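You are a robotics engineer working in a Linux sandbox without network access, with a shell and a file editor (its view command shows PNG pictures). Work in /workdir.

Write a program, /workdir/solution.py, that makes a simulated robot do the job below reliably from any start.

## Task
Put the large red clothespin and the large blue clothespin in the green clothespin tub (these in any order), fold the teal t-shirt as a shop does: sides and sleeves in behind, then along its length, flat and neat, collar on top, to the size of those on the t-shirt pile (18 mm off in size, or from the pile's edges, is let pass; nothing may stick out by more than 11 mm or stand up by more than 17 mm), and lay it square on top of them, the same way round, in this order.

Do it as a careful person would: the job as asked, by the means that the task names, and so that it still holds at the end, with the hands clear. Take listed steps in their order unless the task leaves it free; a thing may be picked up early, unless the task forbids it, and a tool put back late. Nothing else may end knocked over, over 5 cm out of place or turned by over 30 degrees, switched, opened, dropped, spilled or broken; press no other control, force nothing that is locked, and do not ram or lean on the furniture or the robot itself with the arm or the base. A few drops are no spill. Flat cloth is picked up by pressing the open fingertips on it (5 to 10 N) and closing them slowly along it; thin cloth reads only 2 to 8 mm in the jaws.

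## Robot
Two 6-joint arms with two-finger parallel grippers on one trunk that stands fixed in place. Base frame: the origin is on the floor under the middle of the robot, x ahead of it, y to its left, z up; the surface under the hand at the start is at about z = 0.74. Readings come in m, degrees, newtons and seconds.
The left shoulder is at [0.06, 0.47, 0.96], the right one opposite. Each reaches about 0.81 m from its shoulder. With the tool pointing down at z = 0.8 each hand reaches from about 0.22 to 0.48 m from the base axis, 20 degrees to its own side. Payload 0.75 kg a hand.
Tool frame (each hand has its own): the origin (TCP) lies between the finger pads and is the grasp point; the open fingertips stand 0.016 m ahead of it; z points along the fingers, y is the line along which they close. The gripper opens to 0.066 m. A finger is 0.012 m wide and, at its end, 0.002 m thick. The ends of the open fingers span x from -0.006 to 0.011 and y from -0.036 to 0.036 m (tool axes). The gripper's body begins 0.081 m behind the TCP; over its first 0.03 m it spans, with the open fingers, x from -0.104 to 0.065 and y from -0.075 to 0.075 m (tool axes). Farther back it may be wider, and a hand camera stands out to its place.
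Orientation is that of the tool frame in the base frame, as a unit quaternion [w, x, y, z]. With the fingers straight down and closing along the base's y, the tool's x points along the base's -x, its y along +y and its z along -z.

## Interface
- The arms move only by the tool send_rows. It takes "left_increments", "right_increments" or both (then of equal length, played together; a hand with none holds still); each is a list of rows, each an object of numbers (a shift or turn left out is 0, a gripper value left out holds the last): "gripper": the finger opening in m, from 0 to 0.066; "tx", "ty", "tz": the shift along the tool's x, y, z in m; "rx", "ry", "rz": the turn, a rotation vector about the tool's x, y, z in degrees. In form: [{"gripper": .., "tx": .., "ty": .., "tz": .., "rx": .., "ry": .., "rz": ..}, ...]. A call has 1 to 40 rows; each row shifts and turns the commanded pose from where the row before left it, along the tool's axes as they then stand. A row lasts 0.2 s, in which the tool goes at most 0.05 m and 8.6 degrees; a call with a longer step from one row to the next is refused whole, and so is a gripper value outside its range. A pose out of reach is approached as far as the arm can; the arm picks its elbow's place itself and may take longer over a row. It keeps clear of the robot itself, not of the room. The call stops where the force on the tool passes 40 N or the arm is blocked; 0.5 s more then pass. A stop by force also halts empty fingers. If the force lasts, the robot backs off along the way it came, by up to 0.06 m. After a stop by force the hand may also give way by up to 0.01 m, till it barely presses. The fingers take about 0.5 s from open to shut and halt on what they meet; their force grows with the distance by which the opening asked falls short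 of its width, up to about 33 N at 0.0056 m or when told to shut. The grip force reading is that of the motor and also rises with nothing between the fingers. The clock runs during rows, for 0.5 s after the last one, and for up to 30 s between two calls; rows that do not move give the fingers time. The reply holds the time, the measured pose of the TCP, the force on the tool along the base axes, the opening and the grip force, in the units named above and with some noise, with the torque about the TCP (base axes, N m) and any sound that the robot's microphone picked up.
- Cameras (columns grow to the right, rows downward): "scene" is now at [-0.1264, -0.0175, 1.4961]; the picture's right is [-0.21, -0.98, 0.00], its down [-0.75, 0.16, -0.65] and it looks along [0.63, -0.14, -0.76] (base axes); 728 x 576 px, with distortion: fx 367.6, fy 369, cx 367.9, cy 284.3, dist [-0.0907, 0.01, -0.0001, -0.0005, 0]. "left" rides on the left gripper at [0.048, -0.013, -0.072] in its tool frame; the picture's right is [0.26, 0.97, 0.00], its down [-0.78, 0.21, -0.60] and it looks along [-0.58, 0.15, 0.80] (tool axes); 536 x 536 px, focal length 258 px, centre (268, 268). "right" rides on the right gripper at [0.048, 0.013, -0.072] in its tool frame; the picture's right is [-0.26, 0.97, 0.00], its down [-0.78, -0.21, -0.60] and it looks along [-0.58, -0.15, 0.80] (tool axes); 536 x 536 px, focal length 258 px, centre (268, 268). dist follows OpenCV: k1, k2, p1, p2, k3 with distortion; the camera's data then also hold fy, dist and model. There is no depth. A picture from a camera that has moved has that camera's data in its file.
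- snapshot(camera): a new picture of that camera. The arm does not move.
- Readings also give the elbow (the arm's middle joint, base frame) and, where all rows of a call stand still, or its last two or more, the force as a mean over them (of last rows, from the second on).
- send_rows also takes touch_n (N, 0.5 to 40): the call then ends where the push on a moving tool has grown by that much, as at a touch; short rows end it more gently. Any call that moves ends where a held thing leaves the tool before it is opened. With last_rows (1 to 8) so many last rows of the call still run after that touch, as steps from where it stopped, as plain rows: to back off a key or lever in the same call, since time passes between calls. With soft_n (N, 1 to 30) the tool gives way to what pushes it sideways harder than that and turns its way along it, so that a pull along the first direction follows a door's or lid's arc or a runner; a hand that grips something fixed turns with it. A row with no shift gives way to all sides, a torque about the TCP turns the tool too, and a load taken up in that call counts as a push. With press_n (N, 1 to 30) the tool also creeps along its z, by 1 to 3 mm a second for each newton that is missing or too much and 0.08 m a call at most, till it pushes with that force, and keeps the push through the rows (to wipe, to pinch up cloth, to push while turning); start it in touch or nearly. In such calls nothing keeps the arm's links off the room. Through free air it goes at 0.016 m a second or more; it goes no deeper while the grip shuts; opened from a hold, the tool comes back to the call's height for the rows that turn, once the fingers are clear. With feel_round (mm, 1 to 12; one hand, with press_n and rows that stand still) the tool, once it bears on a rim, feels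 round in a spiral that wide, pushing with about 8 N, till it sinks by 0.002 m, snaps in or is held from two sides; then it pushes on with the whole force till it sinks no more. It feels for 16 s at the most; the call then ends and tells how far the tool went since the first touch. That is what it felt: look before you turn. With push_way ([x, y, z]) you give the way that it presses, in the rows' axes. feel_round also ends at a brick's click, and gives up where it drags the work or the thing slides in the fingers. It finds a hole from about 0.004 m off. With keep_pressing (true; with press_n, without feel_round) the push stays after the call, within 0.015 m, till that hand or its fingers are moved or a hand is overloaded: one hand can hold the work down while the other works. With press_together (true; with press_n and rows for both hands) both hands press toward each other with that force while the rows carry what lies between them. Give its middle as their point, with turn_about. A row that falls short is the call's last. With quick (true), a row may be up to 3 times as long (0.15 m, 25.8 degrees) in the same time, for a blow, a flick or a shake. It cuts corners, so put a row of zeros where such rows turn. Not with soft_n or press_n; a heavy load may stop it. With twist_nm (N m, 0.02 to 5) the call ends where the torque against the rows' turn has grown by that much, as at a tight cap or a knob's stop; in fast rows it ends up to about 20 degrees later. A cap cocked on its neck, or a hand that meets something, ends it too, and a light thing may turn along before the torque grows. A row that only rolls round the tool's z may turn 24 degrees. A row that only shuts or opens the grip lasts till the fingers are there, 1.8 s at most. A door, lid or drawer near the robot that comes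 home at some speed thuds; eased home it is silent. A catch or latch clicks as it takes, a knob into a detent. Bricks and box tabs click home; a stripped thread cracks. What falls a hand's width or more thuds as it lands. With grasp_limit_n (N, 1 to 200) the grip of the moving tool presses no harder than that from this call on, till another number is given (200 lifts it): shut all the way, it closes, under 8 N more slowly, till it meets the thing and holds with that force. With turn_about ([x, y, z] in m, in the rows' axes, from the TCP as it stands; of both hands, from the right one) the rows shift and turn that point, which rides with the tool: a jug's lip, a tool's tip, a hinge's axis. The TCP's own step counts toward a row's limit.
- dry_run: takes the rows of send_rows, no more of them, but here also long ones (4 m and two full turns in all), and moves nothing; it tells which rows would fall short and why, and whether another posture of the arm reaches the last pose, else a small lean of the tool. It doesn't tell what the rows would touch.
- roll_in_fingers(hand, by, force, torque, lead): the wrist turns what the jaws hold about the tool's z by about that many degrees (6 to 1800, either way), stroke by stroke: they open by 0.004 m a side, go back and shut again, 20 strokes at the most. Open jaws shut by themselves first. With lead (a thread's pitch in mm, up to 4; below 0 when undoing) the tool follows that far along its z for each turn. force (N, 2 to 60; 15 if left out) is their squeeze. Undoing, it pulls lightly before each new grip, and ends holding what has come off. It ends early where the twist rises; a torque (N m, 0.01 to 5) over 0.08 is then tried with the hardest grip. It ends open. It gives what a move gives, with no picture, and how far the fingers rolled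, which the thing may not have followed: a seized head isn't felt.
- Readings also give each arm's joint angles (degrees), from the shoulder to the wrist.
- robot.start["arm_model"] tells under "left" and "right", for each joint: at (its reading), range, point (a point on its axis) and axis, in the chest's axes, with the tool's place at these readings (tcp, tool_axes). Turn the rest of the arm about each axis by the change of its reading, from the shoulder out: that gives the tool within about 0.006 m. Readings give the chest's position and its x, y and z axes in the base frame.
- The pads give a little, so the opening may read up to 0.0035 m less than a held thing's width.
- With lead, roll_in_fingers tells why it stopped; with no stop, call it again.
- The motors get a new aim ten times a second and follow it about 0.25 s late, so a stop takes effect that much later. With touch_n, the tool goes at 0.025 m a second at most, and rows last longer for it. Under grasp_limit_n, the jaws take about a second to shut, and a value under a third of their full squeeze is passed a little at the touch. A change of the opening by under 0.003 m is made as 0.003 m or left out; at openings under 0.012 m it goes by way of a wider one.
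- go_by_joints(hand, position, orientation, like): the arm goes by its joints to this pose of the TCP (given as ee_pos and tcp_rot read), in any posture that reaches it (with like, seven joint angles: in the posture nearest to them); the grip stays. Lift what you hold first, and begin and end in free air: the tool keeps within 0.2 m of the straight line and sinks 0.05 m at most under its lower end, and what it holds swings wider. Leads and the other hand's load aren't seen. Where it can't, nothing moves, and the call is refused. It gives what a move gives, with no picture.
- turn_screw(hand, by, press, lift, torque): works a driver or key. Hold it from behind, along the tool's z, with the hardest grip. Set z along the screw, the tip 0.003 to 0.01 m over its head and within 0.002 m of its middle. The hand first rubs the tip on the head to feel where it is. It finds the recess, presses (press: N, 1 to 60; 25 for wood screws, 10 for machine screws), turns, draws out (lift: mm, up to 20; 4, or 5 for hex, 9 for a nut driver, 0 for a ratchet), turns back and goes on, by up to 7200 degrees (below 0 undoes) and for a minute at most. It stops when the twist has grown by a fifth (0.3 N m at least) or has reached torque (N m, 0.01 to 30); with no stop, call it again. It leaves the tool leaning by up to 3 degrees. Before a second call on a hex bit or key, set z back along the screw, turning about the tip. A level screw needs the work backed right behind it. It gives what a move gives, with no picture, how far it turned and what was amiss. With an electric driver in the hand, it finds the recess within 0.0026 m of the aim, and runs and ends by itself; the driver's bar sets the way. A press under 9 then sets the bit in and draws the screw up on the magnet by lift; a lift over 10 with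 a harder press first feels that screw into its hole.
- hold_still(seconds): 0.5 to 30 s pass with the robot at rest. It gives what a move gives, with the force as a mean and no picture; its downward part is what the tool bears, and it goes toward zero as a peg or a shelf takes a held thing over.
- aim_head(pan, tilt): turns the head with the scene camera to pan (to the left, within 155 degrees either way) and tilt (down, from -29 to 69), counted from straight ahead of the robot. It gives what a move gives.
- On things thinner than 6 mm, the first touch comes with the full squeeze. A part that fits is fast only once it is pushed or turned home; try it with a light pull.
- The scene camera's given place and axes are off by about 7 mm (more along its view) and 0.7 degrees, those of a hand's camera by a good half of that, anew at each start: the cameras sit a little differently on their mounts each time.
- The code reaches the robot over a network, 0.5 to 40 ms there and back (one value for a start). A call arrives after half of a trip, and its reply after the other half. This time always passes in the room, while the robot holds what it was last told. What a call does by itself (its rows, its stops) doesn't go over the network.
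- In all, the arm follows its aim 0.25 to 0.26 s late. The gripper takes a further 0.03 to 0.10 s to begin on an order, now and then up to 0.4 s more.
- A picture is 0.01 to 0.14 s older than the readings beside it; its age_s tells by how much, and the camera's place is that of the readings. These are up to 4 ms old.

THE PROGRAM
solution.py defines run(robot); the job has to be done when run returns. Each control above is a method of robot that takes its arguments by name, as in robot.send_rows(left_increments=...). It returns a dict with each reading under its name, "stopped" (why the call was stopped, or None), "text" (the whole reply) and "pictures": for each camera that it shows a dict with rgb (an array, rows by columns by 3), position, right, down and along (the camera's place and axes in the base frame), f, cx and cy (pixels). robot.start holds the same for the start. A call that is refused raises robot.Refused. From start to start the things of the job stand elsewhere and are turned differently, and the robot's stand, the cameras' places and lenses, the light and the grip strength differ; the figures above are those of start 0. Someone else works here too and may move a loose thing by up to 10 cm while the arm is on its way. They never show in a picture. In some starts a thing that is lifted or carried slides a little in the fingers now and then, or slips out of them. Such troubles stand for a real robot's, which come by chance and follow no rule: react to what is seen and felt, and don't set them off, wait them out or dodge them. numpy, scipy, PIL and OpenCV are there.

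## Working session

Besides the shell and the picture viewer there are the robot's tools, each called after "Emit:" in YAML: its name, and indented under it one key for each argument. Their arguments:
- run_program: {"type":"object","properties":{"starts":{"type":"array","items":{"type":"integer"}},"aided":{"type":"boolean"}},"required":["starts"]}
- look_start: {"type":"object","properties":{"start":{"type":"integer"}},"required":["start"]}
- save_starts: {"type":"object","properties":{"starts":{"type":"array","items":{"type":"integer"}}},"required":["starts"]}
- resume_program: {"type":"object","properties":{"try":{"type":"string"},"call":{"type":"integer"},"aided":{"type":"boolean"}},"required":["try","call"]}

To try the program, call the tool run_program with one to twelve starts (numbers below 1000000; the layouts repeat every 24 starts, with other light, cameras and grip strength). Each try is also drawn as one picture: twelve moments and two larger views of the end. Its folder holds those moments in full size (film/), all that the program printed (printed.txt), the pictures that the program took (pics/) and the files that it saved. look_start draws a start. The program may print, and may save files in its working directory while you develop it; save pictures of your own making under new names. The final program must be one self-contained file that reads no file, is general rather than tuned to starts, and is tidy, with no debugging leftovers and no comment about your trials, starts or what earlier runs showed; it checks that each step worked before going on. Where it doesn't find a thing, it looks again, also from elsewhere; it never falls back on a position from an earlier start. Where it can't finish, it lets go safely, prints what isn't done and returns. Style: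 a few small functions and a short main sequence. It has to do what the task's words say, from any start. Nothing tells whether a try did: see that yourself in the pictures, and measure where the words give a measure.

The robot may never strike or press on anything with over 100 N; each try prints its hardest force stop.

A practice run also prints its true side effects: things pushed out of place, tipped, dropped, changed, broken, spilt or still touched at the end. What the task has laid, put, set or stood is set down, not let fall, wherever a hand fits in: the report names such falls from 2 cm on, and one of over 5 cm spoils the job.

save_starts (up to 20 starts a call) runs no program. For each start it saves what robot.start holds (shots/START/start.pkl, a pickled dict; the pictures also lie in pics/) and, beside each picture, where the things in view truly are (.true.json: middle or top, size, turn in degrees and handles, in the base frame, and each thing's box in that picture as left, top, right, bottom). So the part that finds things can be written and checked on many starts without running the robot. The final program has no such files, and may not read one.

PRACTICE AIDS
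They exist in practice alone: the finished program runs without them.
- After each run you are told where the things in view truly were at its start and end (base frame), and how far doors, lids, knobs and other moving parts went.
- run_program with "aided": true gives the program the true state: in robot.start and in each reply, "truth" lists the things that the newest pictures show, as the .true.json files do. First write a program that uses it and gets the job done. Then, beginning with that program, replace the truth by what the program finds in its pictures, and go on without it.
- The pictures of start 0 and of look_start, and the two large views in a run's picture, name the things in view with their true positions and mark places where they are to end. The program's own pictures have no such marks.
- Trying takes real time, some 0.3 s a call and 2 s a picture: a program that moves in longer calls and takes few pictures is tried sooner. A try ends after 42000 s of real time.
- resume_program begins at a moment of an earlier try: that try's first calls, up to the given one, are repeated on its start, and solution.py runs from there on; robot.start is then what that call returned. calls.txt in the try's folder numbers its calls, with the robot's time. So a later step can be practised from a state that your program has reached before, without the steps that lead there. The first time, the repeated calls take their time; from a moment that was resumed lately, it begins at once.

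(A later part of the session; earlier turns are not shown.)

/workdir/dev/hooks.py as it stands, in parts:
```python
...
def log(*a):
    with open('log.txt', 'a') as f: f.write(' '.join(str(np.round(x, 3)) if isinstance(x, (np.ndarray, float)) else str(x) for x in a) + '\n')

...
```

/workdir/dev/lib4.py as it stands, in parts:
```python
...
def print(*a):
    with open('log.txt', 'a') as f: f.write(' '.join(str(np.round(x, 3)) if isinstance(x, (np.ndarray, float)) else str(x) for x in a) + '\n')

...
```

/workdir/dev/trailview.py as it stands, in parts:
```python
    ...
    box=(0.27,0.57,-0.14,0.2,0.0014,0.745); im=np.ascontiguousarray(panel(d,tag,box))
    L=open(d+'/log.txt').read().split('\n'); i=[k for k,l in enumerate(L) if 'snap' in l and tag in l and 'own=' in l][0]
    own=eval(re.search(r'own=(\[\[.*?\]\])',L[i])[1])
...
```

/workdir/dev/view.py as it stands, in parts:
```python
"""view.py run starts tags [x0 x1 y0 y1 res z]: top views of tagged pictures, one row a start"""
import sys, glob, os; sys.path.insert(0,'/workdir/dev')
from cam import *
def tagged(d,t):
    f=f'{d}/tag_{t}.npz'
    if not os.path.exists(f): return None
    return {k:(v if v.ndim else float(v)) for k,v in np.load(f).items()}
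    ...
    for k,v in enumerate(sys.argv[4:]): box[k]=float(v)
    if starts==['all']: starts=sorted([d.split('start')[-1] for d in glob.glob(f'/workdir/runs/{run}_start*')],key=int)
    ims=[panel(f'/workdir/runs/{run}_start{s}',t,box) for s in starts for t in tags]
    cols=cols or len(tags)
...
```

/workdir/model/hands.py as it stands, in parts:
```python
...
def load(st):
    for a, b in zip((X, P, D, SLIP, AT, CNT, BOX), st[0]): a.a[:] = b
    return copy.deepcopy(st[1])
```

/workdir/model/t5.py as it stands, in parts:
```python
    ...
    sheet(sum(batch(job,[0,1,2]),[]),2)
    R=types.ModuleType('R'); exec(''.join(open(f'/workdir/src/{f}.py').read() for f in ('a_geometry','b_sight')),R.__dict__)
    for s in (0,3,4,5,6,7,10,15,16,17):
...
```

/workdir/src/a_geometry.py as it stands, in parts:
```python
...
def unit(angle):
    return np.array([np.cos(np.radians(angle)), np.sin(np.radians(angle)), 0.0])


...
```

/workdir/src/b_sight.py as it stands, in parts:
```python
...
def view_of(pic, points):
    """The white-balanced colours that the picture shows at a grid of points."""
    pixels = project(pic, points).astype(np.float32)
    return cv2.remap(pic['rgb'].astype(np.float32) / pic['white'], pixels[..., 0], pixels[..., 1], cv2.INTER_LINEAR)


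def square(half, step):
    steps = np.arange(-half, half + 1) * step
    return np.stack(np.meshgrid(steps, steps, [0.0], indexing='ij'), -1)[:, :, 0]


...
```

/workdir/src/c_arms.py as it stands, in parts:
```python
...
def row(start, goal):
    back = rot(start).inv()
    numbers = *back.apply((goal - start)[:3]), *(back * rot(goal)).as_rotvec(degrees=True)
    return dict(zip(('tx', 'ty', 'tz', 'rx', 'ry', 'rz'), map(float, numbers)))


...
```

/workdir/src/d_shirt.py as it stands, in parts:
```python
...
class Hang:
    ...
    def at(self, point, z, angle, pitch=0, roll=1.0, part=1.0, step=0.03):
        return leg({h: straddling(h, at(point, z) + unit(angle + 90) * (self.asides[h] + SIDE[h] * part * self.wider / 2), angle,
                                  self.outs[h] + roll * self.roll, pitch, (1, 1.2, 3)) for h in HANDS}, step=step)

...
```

View /tmp/m.png

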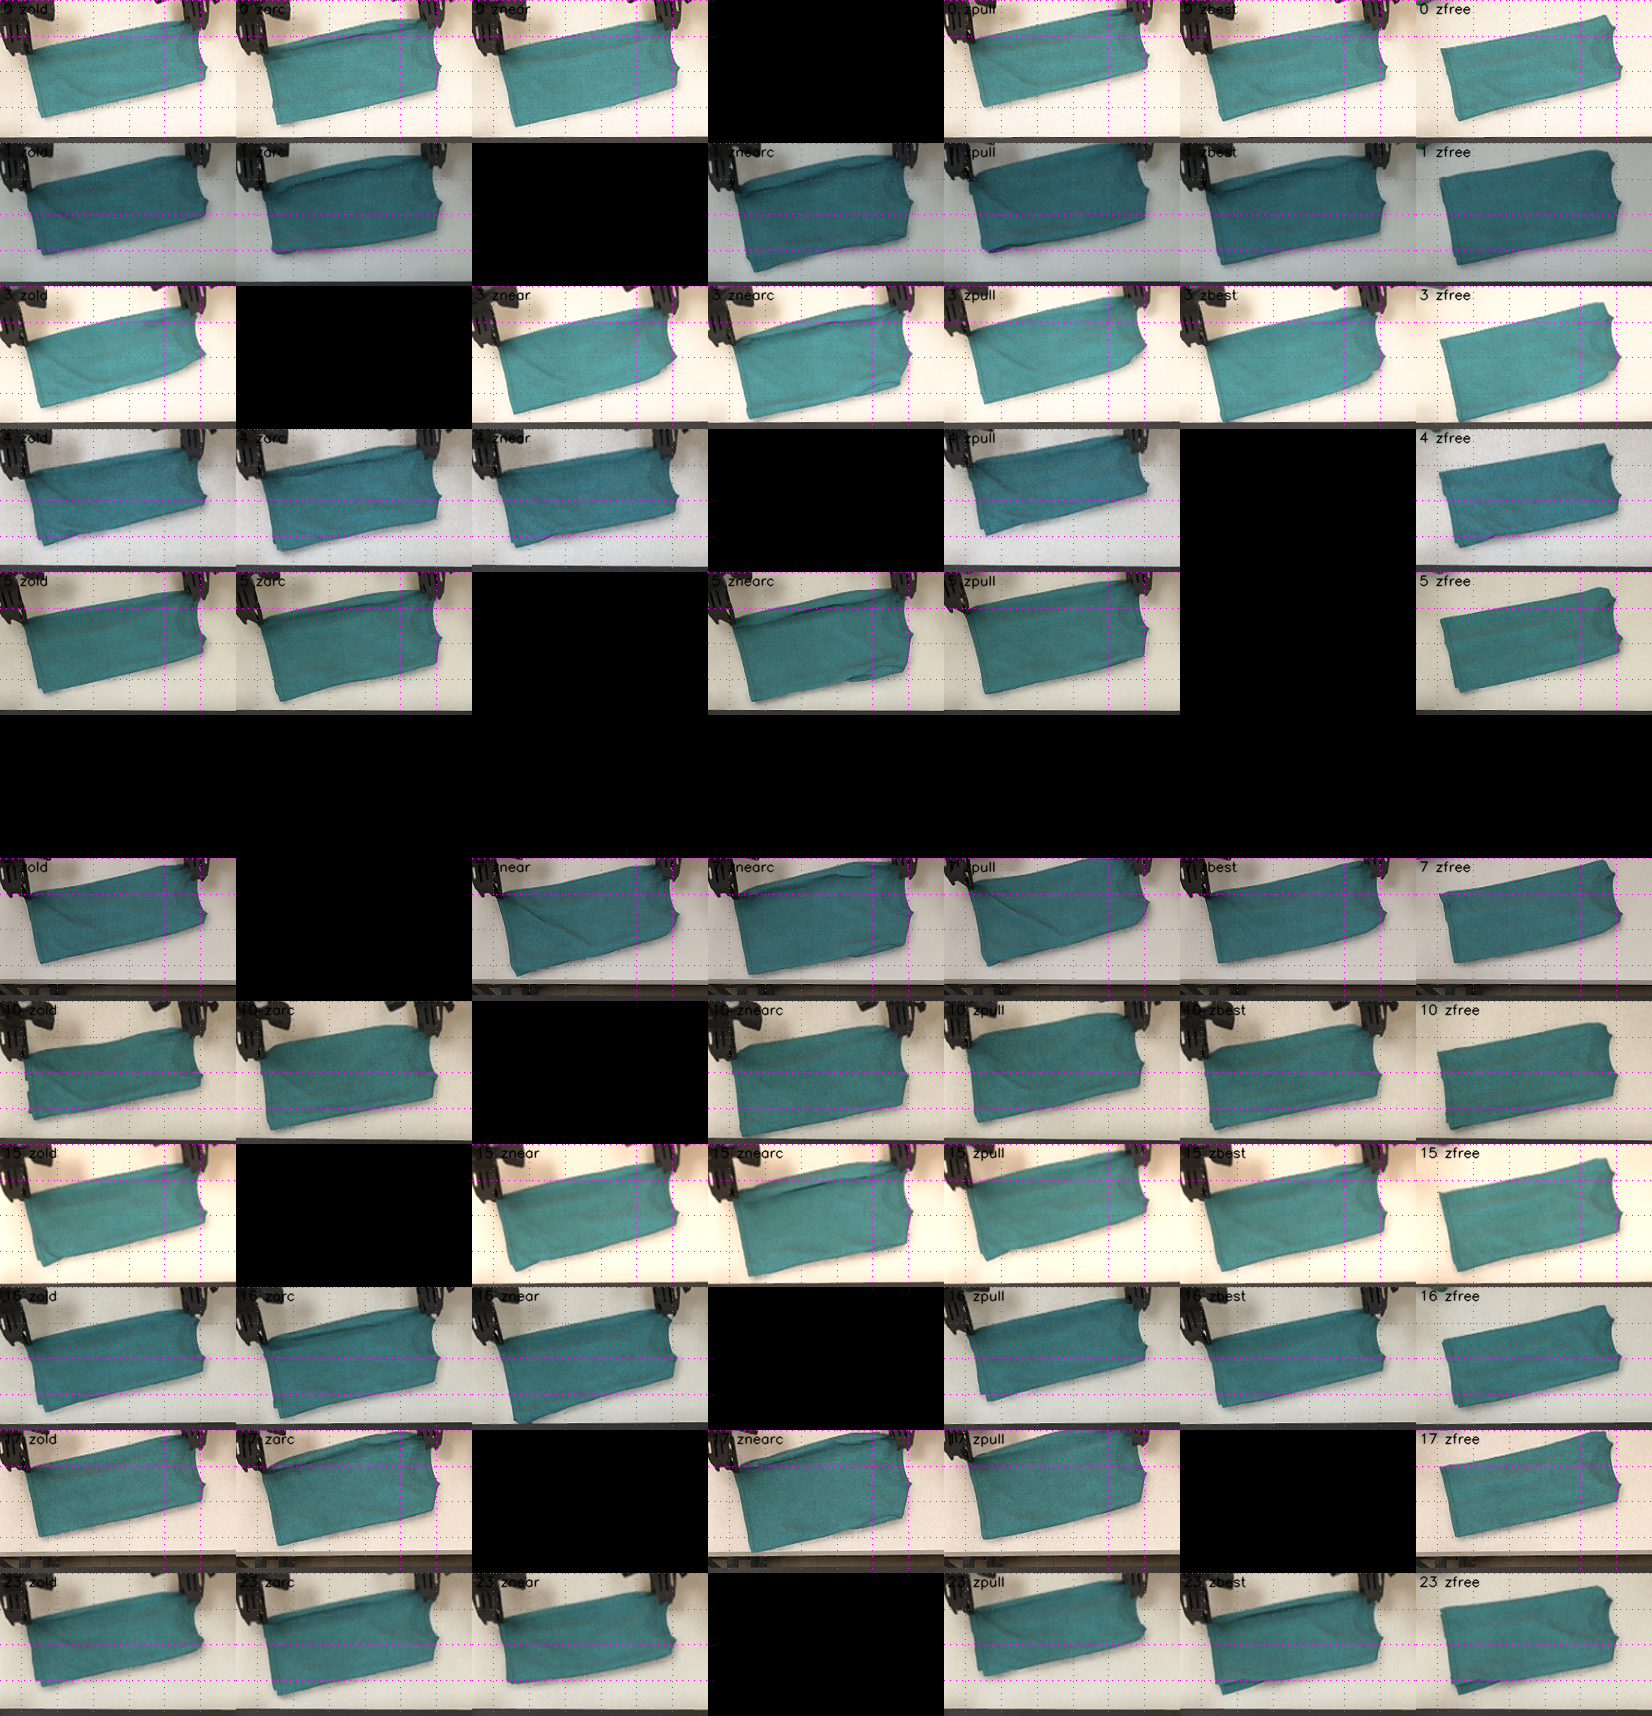

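```bash
cd /workdir && cat > dev/pk.py <<'E'
"""pk.py run starts tags: packets in the pile's frame (last seen pile pose before the lay)"""
import sys,re; sys.path.insert(0,'/workdir/dev')
from view import *
import types
S=types.ModuleType('S'); exec(''.join(open(f'/workdir/src/{f}.py').read() for f in ('a_geometry','b_sight')),S.__dict__)
run=sys.argv[1]; starts=sys.argv[2].split(','); tags=sys.argv[3].split(','); res=float(os.environ.get('RES',0.0014)); half=int(0.165/res)
if starts==['all']: starts=sorted([d.split('start')[-1] for d in glob.glob(f'/workdir/runs/{run}_start*')],key=int)
ims=[]
for s in starts:
    d=f'/workdir/runs/{run}_start{s}'; log=open(d+'/log.txt').read()
    if '>> lay_on_pile' not in log: continue
    for t in tags:
        p=tagged(d,t); im=np.zeros((2*half+1,2*half+1,3),np.uint8)
        if p is not None:
            i=log.index(f'snap scene {t} '); c,yaw=eval(re.findall(r'<< box (.*)',log[:i])[-1]); m=re.search(r'top=(\S+)',log[i:log.index('\n',i)])
            g=S.square(half,res); pts=S.at(c,0.795)-g[...,:1]*S.unit(yaw)-g[...,1:2]*S.unit(yaw+90)
            im=np.clip(S.view_of(p,pts)*250,0,255).astype(np.uint8)[:,:,::-1].copy()
            a,b=int(0.122/res),int(0.1075/res)
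            for y in (-a,a): im[half+y,half-b:half+b:4]=(255,0,255)
            for x in (-b,b): im[half-a:half+a:4,half+x]=(255,0,255)
            cv2.putText(im,f'{s} {t} {m and m[1]}',(2,13),0,0.45,(0,0,200),1,cv2.LINE_AA)
        ims.append(im)
cols=int(os.environ.get('COLS',0)) or len(tags)
while len(ims)%cols: ims.append(np.zeros_like(ims[0]))
cv2.imwrite('/tmp/m.png',np.vstack([np.hstack(ims[k:k+cols]) for k in range(0,len(ims),cols)]))
E
python3 dev/pk.py 024 all m22_13,m8_13,m38_13,m22_4,m22_22,m22_13b,end0; for s in 0 3 4 5 7 10 15 16 17; do echo == $s $(grep VARIANT runs/024_start$s/log.txt); grep -v '!!' runs/024_start$s/log.txt | awk '/>> take_middle/,/^HANG/' | grep -E '^(#.* t=|HANG)' | cut -c1-170 | sed 's/np.float64//g' | tail -n +3; grep '>> lay_on_pile' runs/024_start$s/log.txt; done
```

```text
== 0 VARIANT 0.036 0.05
#103 t=210.5 r=1503 l [0.48  0.144 0.765] [-168  -24   -8] err=[10 -5 20] F=[9.2, -4.3, 16.3] w=0.0076
#103 t=210.5 r=1503 r [0.349 0.12  0.759] [13 41 10] err=[ 0  6 11] F=[0.1, 0.6, 6.7] w=0.007
HANG {'asides': {'left': 0.06, 'right': -0.058}, 'outs': {'left': 26.0, 'right': 41.0}, 'roll': 22, 'wider': 0.013} du [(0.003), (-0.003)]
>> lay_on_pile [['[..]', -77.737, [0.415, 0.131, 0.0]], [[0.402, -0.221, 0.0], 21.595]]
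== 3 VARIANT 0.044 0.05
#104 t=214.0 r=1442 l [0.465 0.153 0.758] [-165  -31   -9] err=[0 3 8] F=[-4.0, 2.2, 12.7] w=0.0069
#104 t=214.0 r=1442 r [0.32  0.118 0.764] [13 36 10] err=[ 9  9 20] F=[-1.2, -4.0, 10.0] w=0.0057
HANG {'asides': {'left': 0.069, 'right': -0.066}, 'outs': {'left': 32.0, 'right': 35.0}, 'roll': 22, 'wider': 0.013} du [(-0.003), (-0.004)]
>> lay_on_pile [['[..]', -76.154, [0.392, 0.132, 0.0]], [[0.395, -0.217, 0.0], 20.556]]
== 4 VARIANT 0.036 0.06
#101 t=202.8 r=1371 l [0.491 0.146 0.765] [-170  -18   -5] err=[10 -6 24] F=[-6.0, 4.2, 17.3] w=0.0066
#101 t=202.8 r=1371 r [0.347 0.12  0.756] [ 9 38  9] err=[8 3 9] F=[1.6, 3.7, 5.7] w=0.0058
HANG {'asides': {'left': 0.069, 'right': -0.065}, 'outs': {'left': 20.0, 'right': 38.0}, 'roll': 22, 'wider': 0.013} du [(0.003), (0.002)]
>> lay_on_pile [['[..]', -79.784, [0.419, 0.136, 0.0]], [[0.401, -0.201, 0.0], 17.103]]
== 5 VARIANT 0.028 0.06
#100 t=203.0 r=1302 l [0.49  0.149 0.757] [-168  -19   -5] err=[ 7  0 15] F=[-3.4, 2.4, 12.9] w=0.0062
#100 t=203.0 r=1302 r [0.336 0.118 0.763] [12 35  9] err=[ 6  8 18] F=[0.7, 0.1, 9.5] w=0.0066
HANG {'asides': {'left': 0.075, 'right': -0.071}, 'outs': {'left': 20.0, 'right': 35.0}, 'roll': 22, 'wider': 0.013} du [(-0.001), (-0.004)]
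>> lay_on_pile [['[..]', -78.1, [0.414, 0.131, 0.0]], [[0.397, -0.216, 0.0], 21.541]]
== 7 VARIANT 0.044 0.06
#113 t=233.2 r=1477 l [0.506 0.144 0.76 ] [-168  -16   -5] err=[ 8 -4 15] F=[-5.1, 3.5, 10.7] w=0.0059
#113 t=233.2 r=1477 r [0.386 0.122 0.762] [16 37 14] err=[ 7  4 14] F=[-1.7, -6.0, 8.1] w=0.0076
HANG {'asides': {'left': 0.058, 'right': -0.053}, 'outs': {'left': 17.0, 'right': 37.57}, 'roll': 22, 'wider': 0.013} du [(0.003), (-0.002)]
>> lay_on_pile [['[..]', -78.338, [0.446, 0.134, 0.0]], [[0.414, -0.221, 0.0], 15.945]]
== 10 VARIANT 0.028 0.05
#104 t=213.4 r=1428 l [0.48  0.159 0.766] [-168  -28   -7] err=[ 4 -3  6] F=[7.8, -5.2, 19.5] w=0.0037
#104 t=213.4 r=1428 r [0.314 0.126 0.761] [11 34 10] err=[ 7 -1  5] F=[1.6, 4.9, 9.5] w=0.0061
#105 t=214.5 r=1443 l [0.475 0.171 0.771] [-167  -30   -5] err=[ -2   9 -31] F=[14.8, -7.4, -4.4] w=0.0568
#106 t=217.2 r=1483 l [0.482 0.156 0.766] [-168  -28   -8] err=[ 5 -6 12] F=[8.2, -5.8, 23.8] w=0.0082
HANG {'asides': {'left': 0.081, 'right': -0.076}, 'outs': {'left': 29.0, 'right': 35.0}, 'roll': 22, 'wider': 0.013} du [(0.008), (0.002)]
>> lay_on_pile [['[..]', -78.174, [0.396, 0.145, 0.0]], [[0.399, -0.209, 0.0], 10.784]]
== 15 VARIANT 0.044 0.05
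#103 t=218.6 r=1469 l [0.474 0.144 0.768] [-168  -27   -8] err=[11 -8 22] F=[9.3, -5.2, 17.5] w=0.008
#103 t=218.6 r=1469 r [0.342 0.122 0.76 ] [11 35 11] err=[ 9  5 16] F=[-1.1, -8.2, 9.5] w=0.0072
HANG {'asides': {'left': 0.064, 'right': -0.056}, 'outs': {'left': 29.0, 'right': 35.0}, 'roll': 22, 'wider': 0.013} du [(0.007), (-0.0)]
>> lay_on_pile [['[..]', -78.079, [0.404, 0.136, 0.0]], [[0.406, -0.212, 0.0], 15.642]]
== 16 VARIANT 0.036 0.06
#102 t=211.2 r=1348 l [0.467 0.147 0.755] [-166  -28   -8] err=[ 4 -5 12] F=[-5.5, 3.8, 11.3] w=0.0067
#102 t=211.2 r=1348 r [0.342 0.122 0.766] [13 36  9] err=[ 6  7 20] F=[0.6, -0.7, 8.6] w=0.007
HANG {'asides': {'left': 0.057, 'right': -0.057}, 'outs': {'left': 29.0, 'right': 35.0}, 'roll': 22, 'wider': 0.013} du [(0.0), (-0.003)]
>> lay_on_pile [['[..]', -77.095, [0.406, 0.133, 0.0]], [[0.412, -0.21, 0.0], 14.931]]
== 17 VARIANT 0.028 0.06
#99 t=214.2 r=1269 l [0.521 0.151 0.761] [-167  -12   -4] err=[ 9 -1 15] F=[-7.4, 4.8, 11.7] w=0.0062
#99 t=214.2 r=1269 r [0.37  0.121 0.761] [11 41 13] err=[ 6  9 18] F=[-4.4, -10.9, 8.6] w=0.0059
HANG {'asides': {'left': 0.074, 'right': -0.069}, 'outs': {'left': 14.0, 'right': 41.0}, 'roll': 22, 'wider': 0.013} du [(0.002), (-0.002)]
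>> lay_on_pile [['[..]', -77.394, [0.447, 0.137, 0.0]], [[0.408, -0.21, 0.0], 15.524]]
```

View /tmp/m.png

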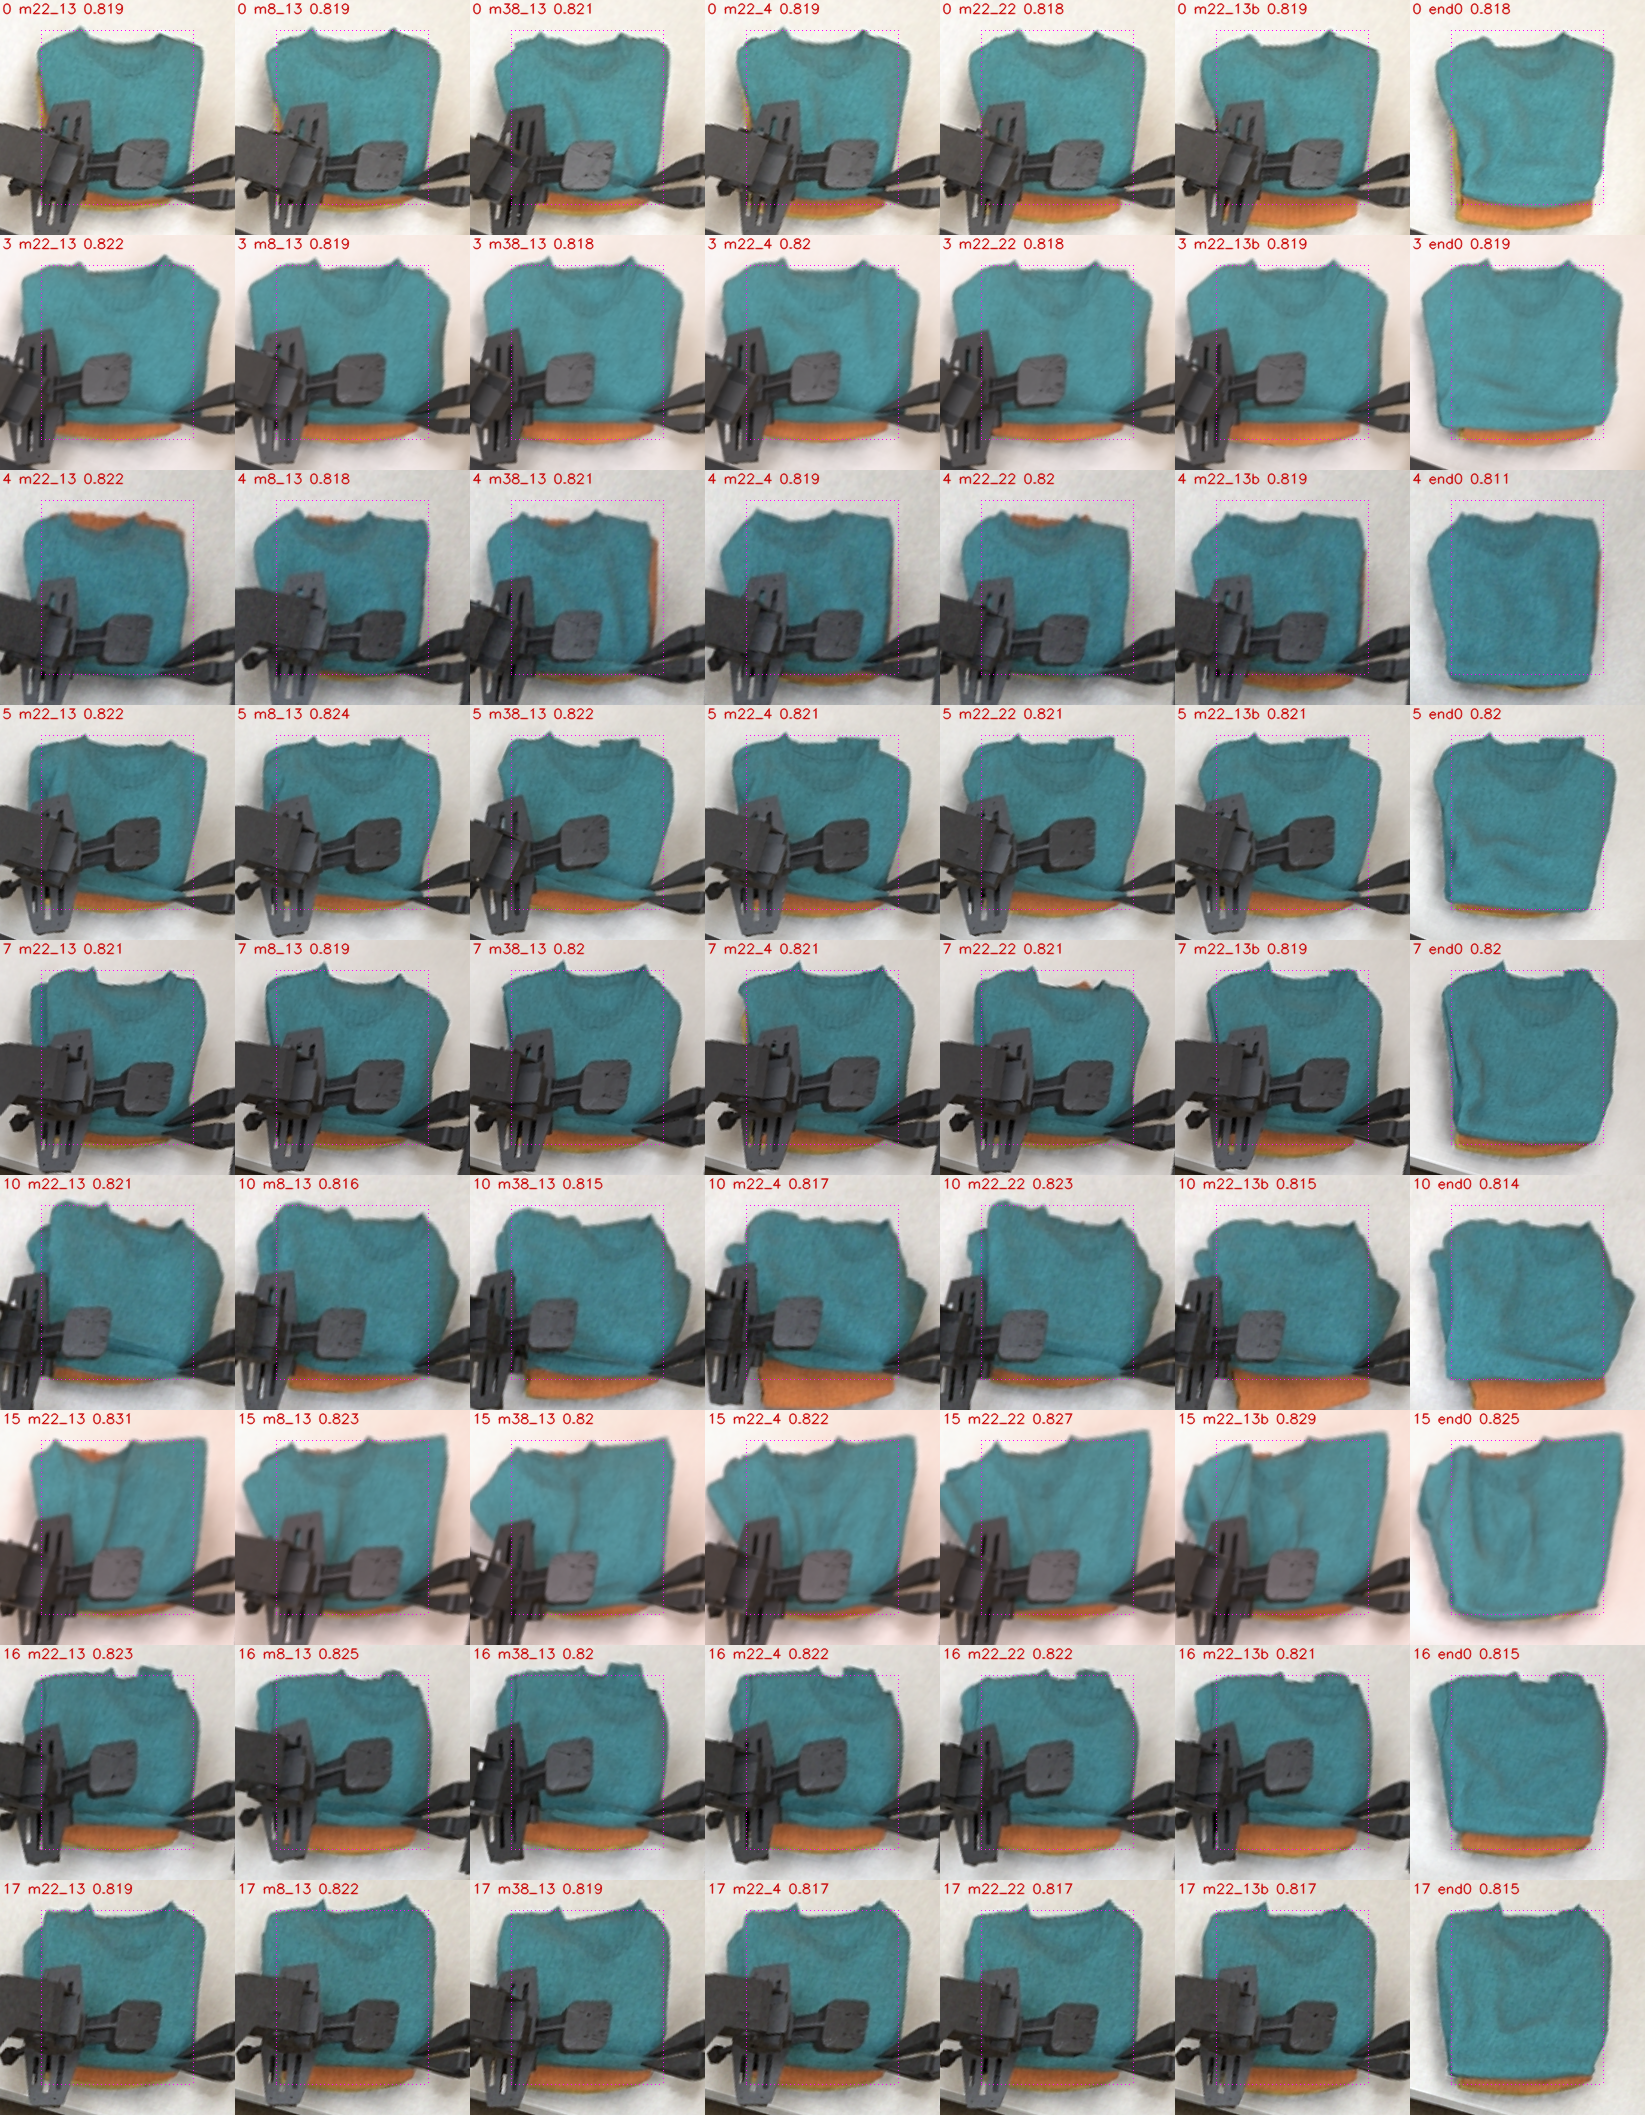

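```bash
cd /workdir && cat > /tmp/t.py <<'E'
import sys,re,types; sys.path.insert(0,'/workdir/dev')
from view import *
S=types.ModuleType('S'); exec(''.join(open(f'/workdir/src/{f}.py').read() for f in ('a_geometry','b_sight')),S.__dict__)
res=0.0008; half=200; ims=[]
for s in (0,16,17,4):
    d=f'/workdir/runs/024_start{s}'; log=open(d+'/log.txt').read(); i=log.index('>> lay_on_pile')
    t=re.findall(r'snap scene (seepile\d+)',log[:i])[-1]; c,yaw=eval(re.findall(r'<< box (.*)',log[:i])[-1]); row=[]
    for tag,z in ((t,0.778),('end0',0.795)):
        p=tagged(d,tag); g=S.square(half,res); pts=S.at(c,z)-g[...,:1]*S.unit(yaw)-g[...,1:2]*S.unit(yaw+90)
        im=np.clip(S.view_of(p,pts)*260,0,255).astype(np.uint8)[:,:,::-1].copy(); a,b=int(0.122/res),int(0.1075/res)
        for y in (-a,a): im[half+y,half-b:half+b:4]=(255,0,255)
        for x in (-b,b): im[half-a:half+a:4,half+x]=(255,0,255)
        row.append(im)
    p=tagged(d,'side0'); row.append(cv2.resize(np.clip(p['rgb']/p['white']*230,0,255).astype(np.uint8)[::-1,::-1,::-1][20:320],(401,225)))
    ims.append(np.vstack(row))
cv2.imwrite('/tmp/m.png',np.hstack(ims))
E
python3 /tmp/t.py; python3 - <<'E'
import json
T=json.load(open('/workdir/shots/13/pics/000_scene.true.json'))
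for t in T['things']:
    if 'folded' in t['name'] or 'teal' in t['name'] or 'pile' in t['name']: print(t)
print({k:v for k,v in T.items() if k!='things'})
E
grep -h 'snap scene end0' runs/024_start{0,16,17,4}/log.txt
```

```text
{'name': 'teal t-shirt', 'centre': [0.456, -0.052, 0.768], 'corners': [[0.359, -0.093, 0.742], [0.452, -0.191, 0.766], [0.574, -0.083, 0.742], [0.469, 0.103, 0.77]], 'top_z': 0.819, 'own_corners': [[0.463, -0.095, 0.743], [0.402, -0.086, 0.741], [0.463, 0.09, 0.741], [0.506, -0.125, 0.745]], 'lies_open': 0.22, 'neck': [0.518, -0.095, 0.742], 'box': [377, 196, 506, 274]}
{'name': 'folded orange t-shirt', 'centre': [0.413, -0.352, 0.771], 'size': [0.215, 0.244, 0.021], 'yaw': -119.0, 'tilt': 0, 'foot_top_z': [0.761, 0.781], 'box': [520, 211, 633, 321]}
{'name': 'folded yellow t-shirt', 'centre': [0.423, -0.349, 0.75], 'size': [0.215, 0.244, 0.021], 'yaw': -122.0, 'tilt': 0, 'foot_top_z': [0.738, 0.762], 'box': [515, 219, 592, 322]}
{'time_s': 0.0}
#124 snap scene end0 own=[[0.486, -0.137, 0.769], [0.521, -0.228, 0.781], [0.452, -0.209, 0.796], [0.449, -0.19, 0.8]] neck=[0.5, -0.175, 0.78] open=0.28 top=0.818 [[0.266, -0.169, 0.803], [0.325, -0.34, 0.805], [0.529, -0.295, 0.792], [0.44, -0.072, 0.778]] [-0.003  0.003  0.   ]
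#123 snap scene end0 own=[[0.514, -0.095, 0.78], [0.558, -0.23, 0.775], [0.456, -0.186, 0.787], [0.502, -0.147, 0.788]] neck=[0.528, -0.222, 0.791] open=0.31 top=0.815 [[0.293, -0.132, 0.8], [0.324, -0.322, 0.805], [0.559, -0.261, 0.777], [0.483, -0.057, 0.776]] [ 0.017 -0.003  0.   ]
#120 snap scene end0 own=[[0.492, -0.112, 0.787], [0.547, -0.233, 0.781], [0.445, -0.192, 0.787], [0.467, -0.167, 0.787]] neck=[0.521, -0.188, 0.789] open=0.3 top=0.815 [[0.271, -0.132, 0.803], [0.319, -0.321, 0.801], [0.545, -0.262, 0.779], [0.474, -0.066, 0.803]] [ 0.001 -0.011  0.   ]
#122 snap scene end0 own=[[0.485, -0.107, 0.788], [0.509, -0.263, 0.789], [0.452, -0.217, 0.787], [0.436, -0.202, 0.787]] neck=[0.486, -0.14, 0.787] open=0.3 top=0.811 [[0.252, -0.137, 0.789], [0.301, -0.322, 0.801], [0.518, -0.259, 0.8], [0.451, -0.062, 0.767]] [-0.01  -0.006  0.   ]
```

```bash
cd /workdir; wc -l src/*.py dev/*.py; cat src/a_geometry.py
```

```text
   153 src/a_geometry.py
   200 src/b_sight.py
   205 src/c_arms.py
   366 src/d_shirt.py
    27 dev/cam.py
    31 dev/chain.py
    14 dev/crop.py
   145 dev/e.py
   182 dev/e014.py
   274 dev/e015.py
   217 dev/e016.py
   281 dev/e017.py
   145 dev/e018.py
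   168 dev/e019.py
    35 dev/fake.py
    74 dev/hooks.py
    55 dev/lib0.py
   190 dev/lib1.py
   258 dev/lib2.py
   302 dev/lib3.py
   401 dev/lib4.py
     2 dev/mk.py
    15 dev/mont.py
    25 dev/pk.py
    51 dev/t.py
    17 dev/trailview.py
    16 dev/truthof.py
    32 dev/view.py
    52 dev/x.py
  3933 total
"""Puts the clothespins in their tub, then spreads the t-shirt, folds it and lays it on the pile.

A pose is [x, y, z, yaw, lean along x, lean along y], in m and degrees; with no lean the fingers point down.
A shirt's frame has its origin in the middle of the hem, u toward the collar and v across.
"""
import re
from contextlib import suppress

import cv2
import numpy as np
from scipy.spatial import cKDTree
from scipy.spatial.transform import Rotation as Rot

TABLE, PILE_TOP = 0.74, 0.781
BODY_WIDTH, SHIRT_LENGTH = 0.345, 0.485
PILE_LENGTH, PILE_WIDTH = 0.244, 0.215
# The shirt with its sides folded in: its width and direction, and how far in from its edges it is held.
STRIP_WIDTH, STRIP_ANGLE, INSET, BITE = 0.206, -80, 0.036, 0.056
FAR_FOLD = {'left': 0.084, 'right': 0.091}
HANDS = ('left', 'right')
SIDE = {'left': 1, 'right': -1}
OTHER = {'left': 'right', 'right': 'left'}
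SHOULDER = {h: np.array([0.06, 0.47 * s, 0.96]) for h, s in SIDE.items()}
DOWN = Rot.from_matrix(np.diag([-1.0, 1.0, -1.0]))
UP = np.array([0.0, 0.0, 1.0])
FINGERTIPS = np.array([0.002, 0.0, 0.016])
# Lowest hue, highest hue and least saturation.
COLOURS = {'red': (-15, 12, 0.3), 'orange': (14, 27, 0.42), 'green': (110, 155, 0.33),
           'teal': (162, 203, 0.22), 'blue': (212, 240, 0.33)}
# Length, width, foot and top of the rigid things, by their colour.
THINGS = {'red': (0.084, 0.018, 0.745, 0.753), 'blue': (0.084, 0.018, 0.745, 0.753),
          'green': (0.124, 0.094, 0.744, 0.778)}
CELL = 0.002
GRID = np.stack(np.meshgrid(np.arange(0.1, 1.0, CELL), np.arange(-1.0, 0.75, CELL), [0.0], indexing='ij'), -1)[:, :, 0]


class Miss(Exception):
    """A step did not work."""


def need(condition, what):
    if not condition:
        raise Miss(what)


# ---------------------------------------------------------------- geometry

def unit(angle):
    return np.array([np.cos(np.radians(angle)), np.sin(np.radians(angle)), 0.0])


def heading(vector):
    return np.degrees(np.arctan2(vector[1], vector[0]))


def near_angle(angle, to, period=180.0):
    return to + (angle - to + period / 2) % period - period / 2


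def at(point, z):
    return np.array([point[0], point[1], z], float)


def apart(p, q):
    return np.hypot(p[0] - q[0], p[1] - q[1])


def radial(hand, point):
    return heading(at(point, 0) - SHOULDER[hand])


def rot(pose):
    return Rot.from_rotvec([pose[5], -pose[4], 0], degrees=True) * Rot.from_euler('z', pose[3], degrees=True) * DOWN


def pose_at(point, yaw, lean=0.0, toward=0.0):
    return np.array([*point, yaw, *(lean * unit(toward))[:2]], float)


def pose_from(hand, point, turn):
    z = turn.apply(UP)
    pose = pose_at(point, 0, np.degrees(np.arccos(np.clip(-z[2], -1, 1))), heading(z))
    pose[3] = near_angle(-np.degrees((rot(pose).inv() * turn).as_rotvec()[2]), radial(hand, point), 360)
    return pose


def shifted(pose, by):
    return pose + np.array([*by, 0, 0, 0])


def tips(pose):
    return pose[:3] + rot(pose).apply(FINGERTIPS)


def tips_over(pose, point):
    return shifted(pose, at(point, 0) - at(tips(pose), 0))


def landed(pose, opening, z):
    """The pose at the height at which its lowest fingertip is at z."""
    corners = rot(pose).apply([[x, y * opening / 2, 0.016] for x in (-0.006, 0.011) for y in (-1, 1)])
    return shifted(pose, UP * (z - corners[:, 2].min() - pose[2]))


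def strain(hand, pose):
    """Above zero where the wrist is out of reach or the upper arm would lie too low."""
    wrist = pose[:3] - rot(pose).apply(UP * 0.2) - SHOULDER[hand]
    far = np.linalg.norm(wrist)
    upper_arm = np.arcsin(wrist[2] / far) + np.arccos(min((far ** 2 + 0.0035) / (0.6116 * far), 1))
    return max(far - 0.588, (np.radians(11) - upper_arm) * 0.05)


def moved(hand, pose, by=(0, 0, 0), toward=None):
    """The shifted pose, leaning as much more as its reach takes."""
    pose = shifted(pose, by)
    degree = pose_at([0, 0, 0], 0, 1, radial(hand, pose) if toward is None else toward)
    while strain(hand, pose) > max(0, strain(hand, pose + degree)):
        pose = pose + degree
    return pose


def reach(hand, point, yaw=None, lean=0.0, toward=None):
    toward = radial(hand, point) if toward is None else toward
    return moved(hand, pose_at(point, radial(hand, point) if yaw is None else yaw, lean, toward), toward=toward)


def pair(middle, span, angle, z, yaws=None, lean=0):
    """Both hands on a level line that points from the right one to the left one at this angle."""
    return {h: reach(h, at(at(middle, 0) + unit(angle) * s * span / 2, z), yaws and yaws[h], lean)
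            for h, s in SIDE.items()}


def straddling(hand, point, angle, out, pitch, cost):
    """The fingertips on a point, closing along angle and leaning out and back, as nearly as the wrist allows."""
    give = np.stack(np.meshgrid(np.arange(-30, 73, 3), np.arange(-39, 55, 3), np.arange(-20, 21, 5)), -1).reshape(-1, 3)
    tries = give[np.argsort(np.linalg.norm(give * cost, axis=1))] + [out, pitch, angle]
    yaw = -90 * SIDE[hand]
    for some in np.split(tries, [30, 600]):
        turns = Rot.from_euler('xyz', some * [-SIDE[hand], -1, 1], degrees=True) * rot(pose_at(point, yaw))
        wrist = point - turns.apply(UP * 0.216) - SHOULDER[hand]
        far, way = np.linalg.norm(wrist, axis=1), np.arctan2(wrist[:, 1], wrist[:, 0])
        slope = np.arcsin(wrist[:, 2] / far) - np.arccos(np.minimum((far ** 2 - 0.0035) / (0.6 * far), 1))
        forearm = Rot.from_euler('ZY', np.c_[way, -np.pi / 2 - slope]) * DOWN
        roll, bend, twist = (forearm.inv() * turns).as_euler('ZYZ', degrees=True).T
        fits = (far < 0.588) & (turns.apply(UP)[:, 2] < -0.1) & (abs(roll) < 105)
        fits &= (bend * np.cos(np.radians(roll)) > 12) | (bend > 42)
        fits &= abs(near_angle(-twist, angle + yaw - np.degrees(way), 360)) < 166
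        for i in np.flatnonzero(fits):
            pose = pose_from(hand, point - turns[i].apply(FINGERTIPS), turns[i])
            if strain(hand, pose) <= 0:
                return pose
    return reach(hand, point, angle + yaw)
```

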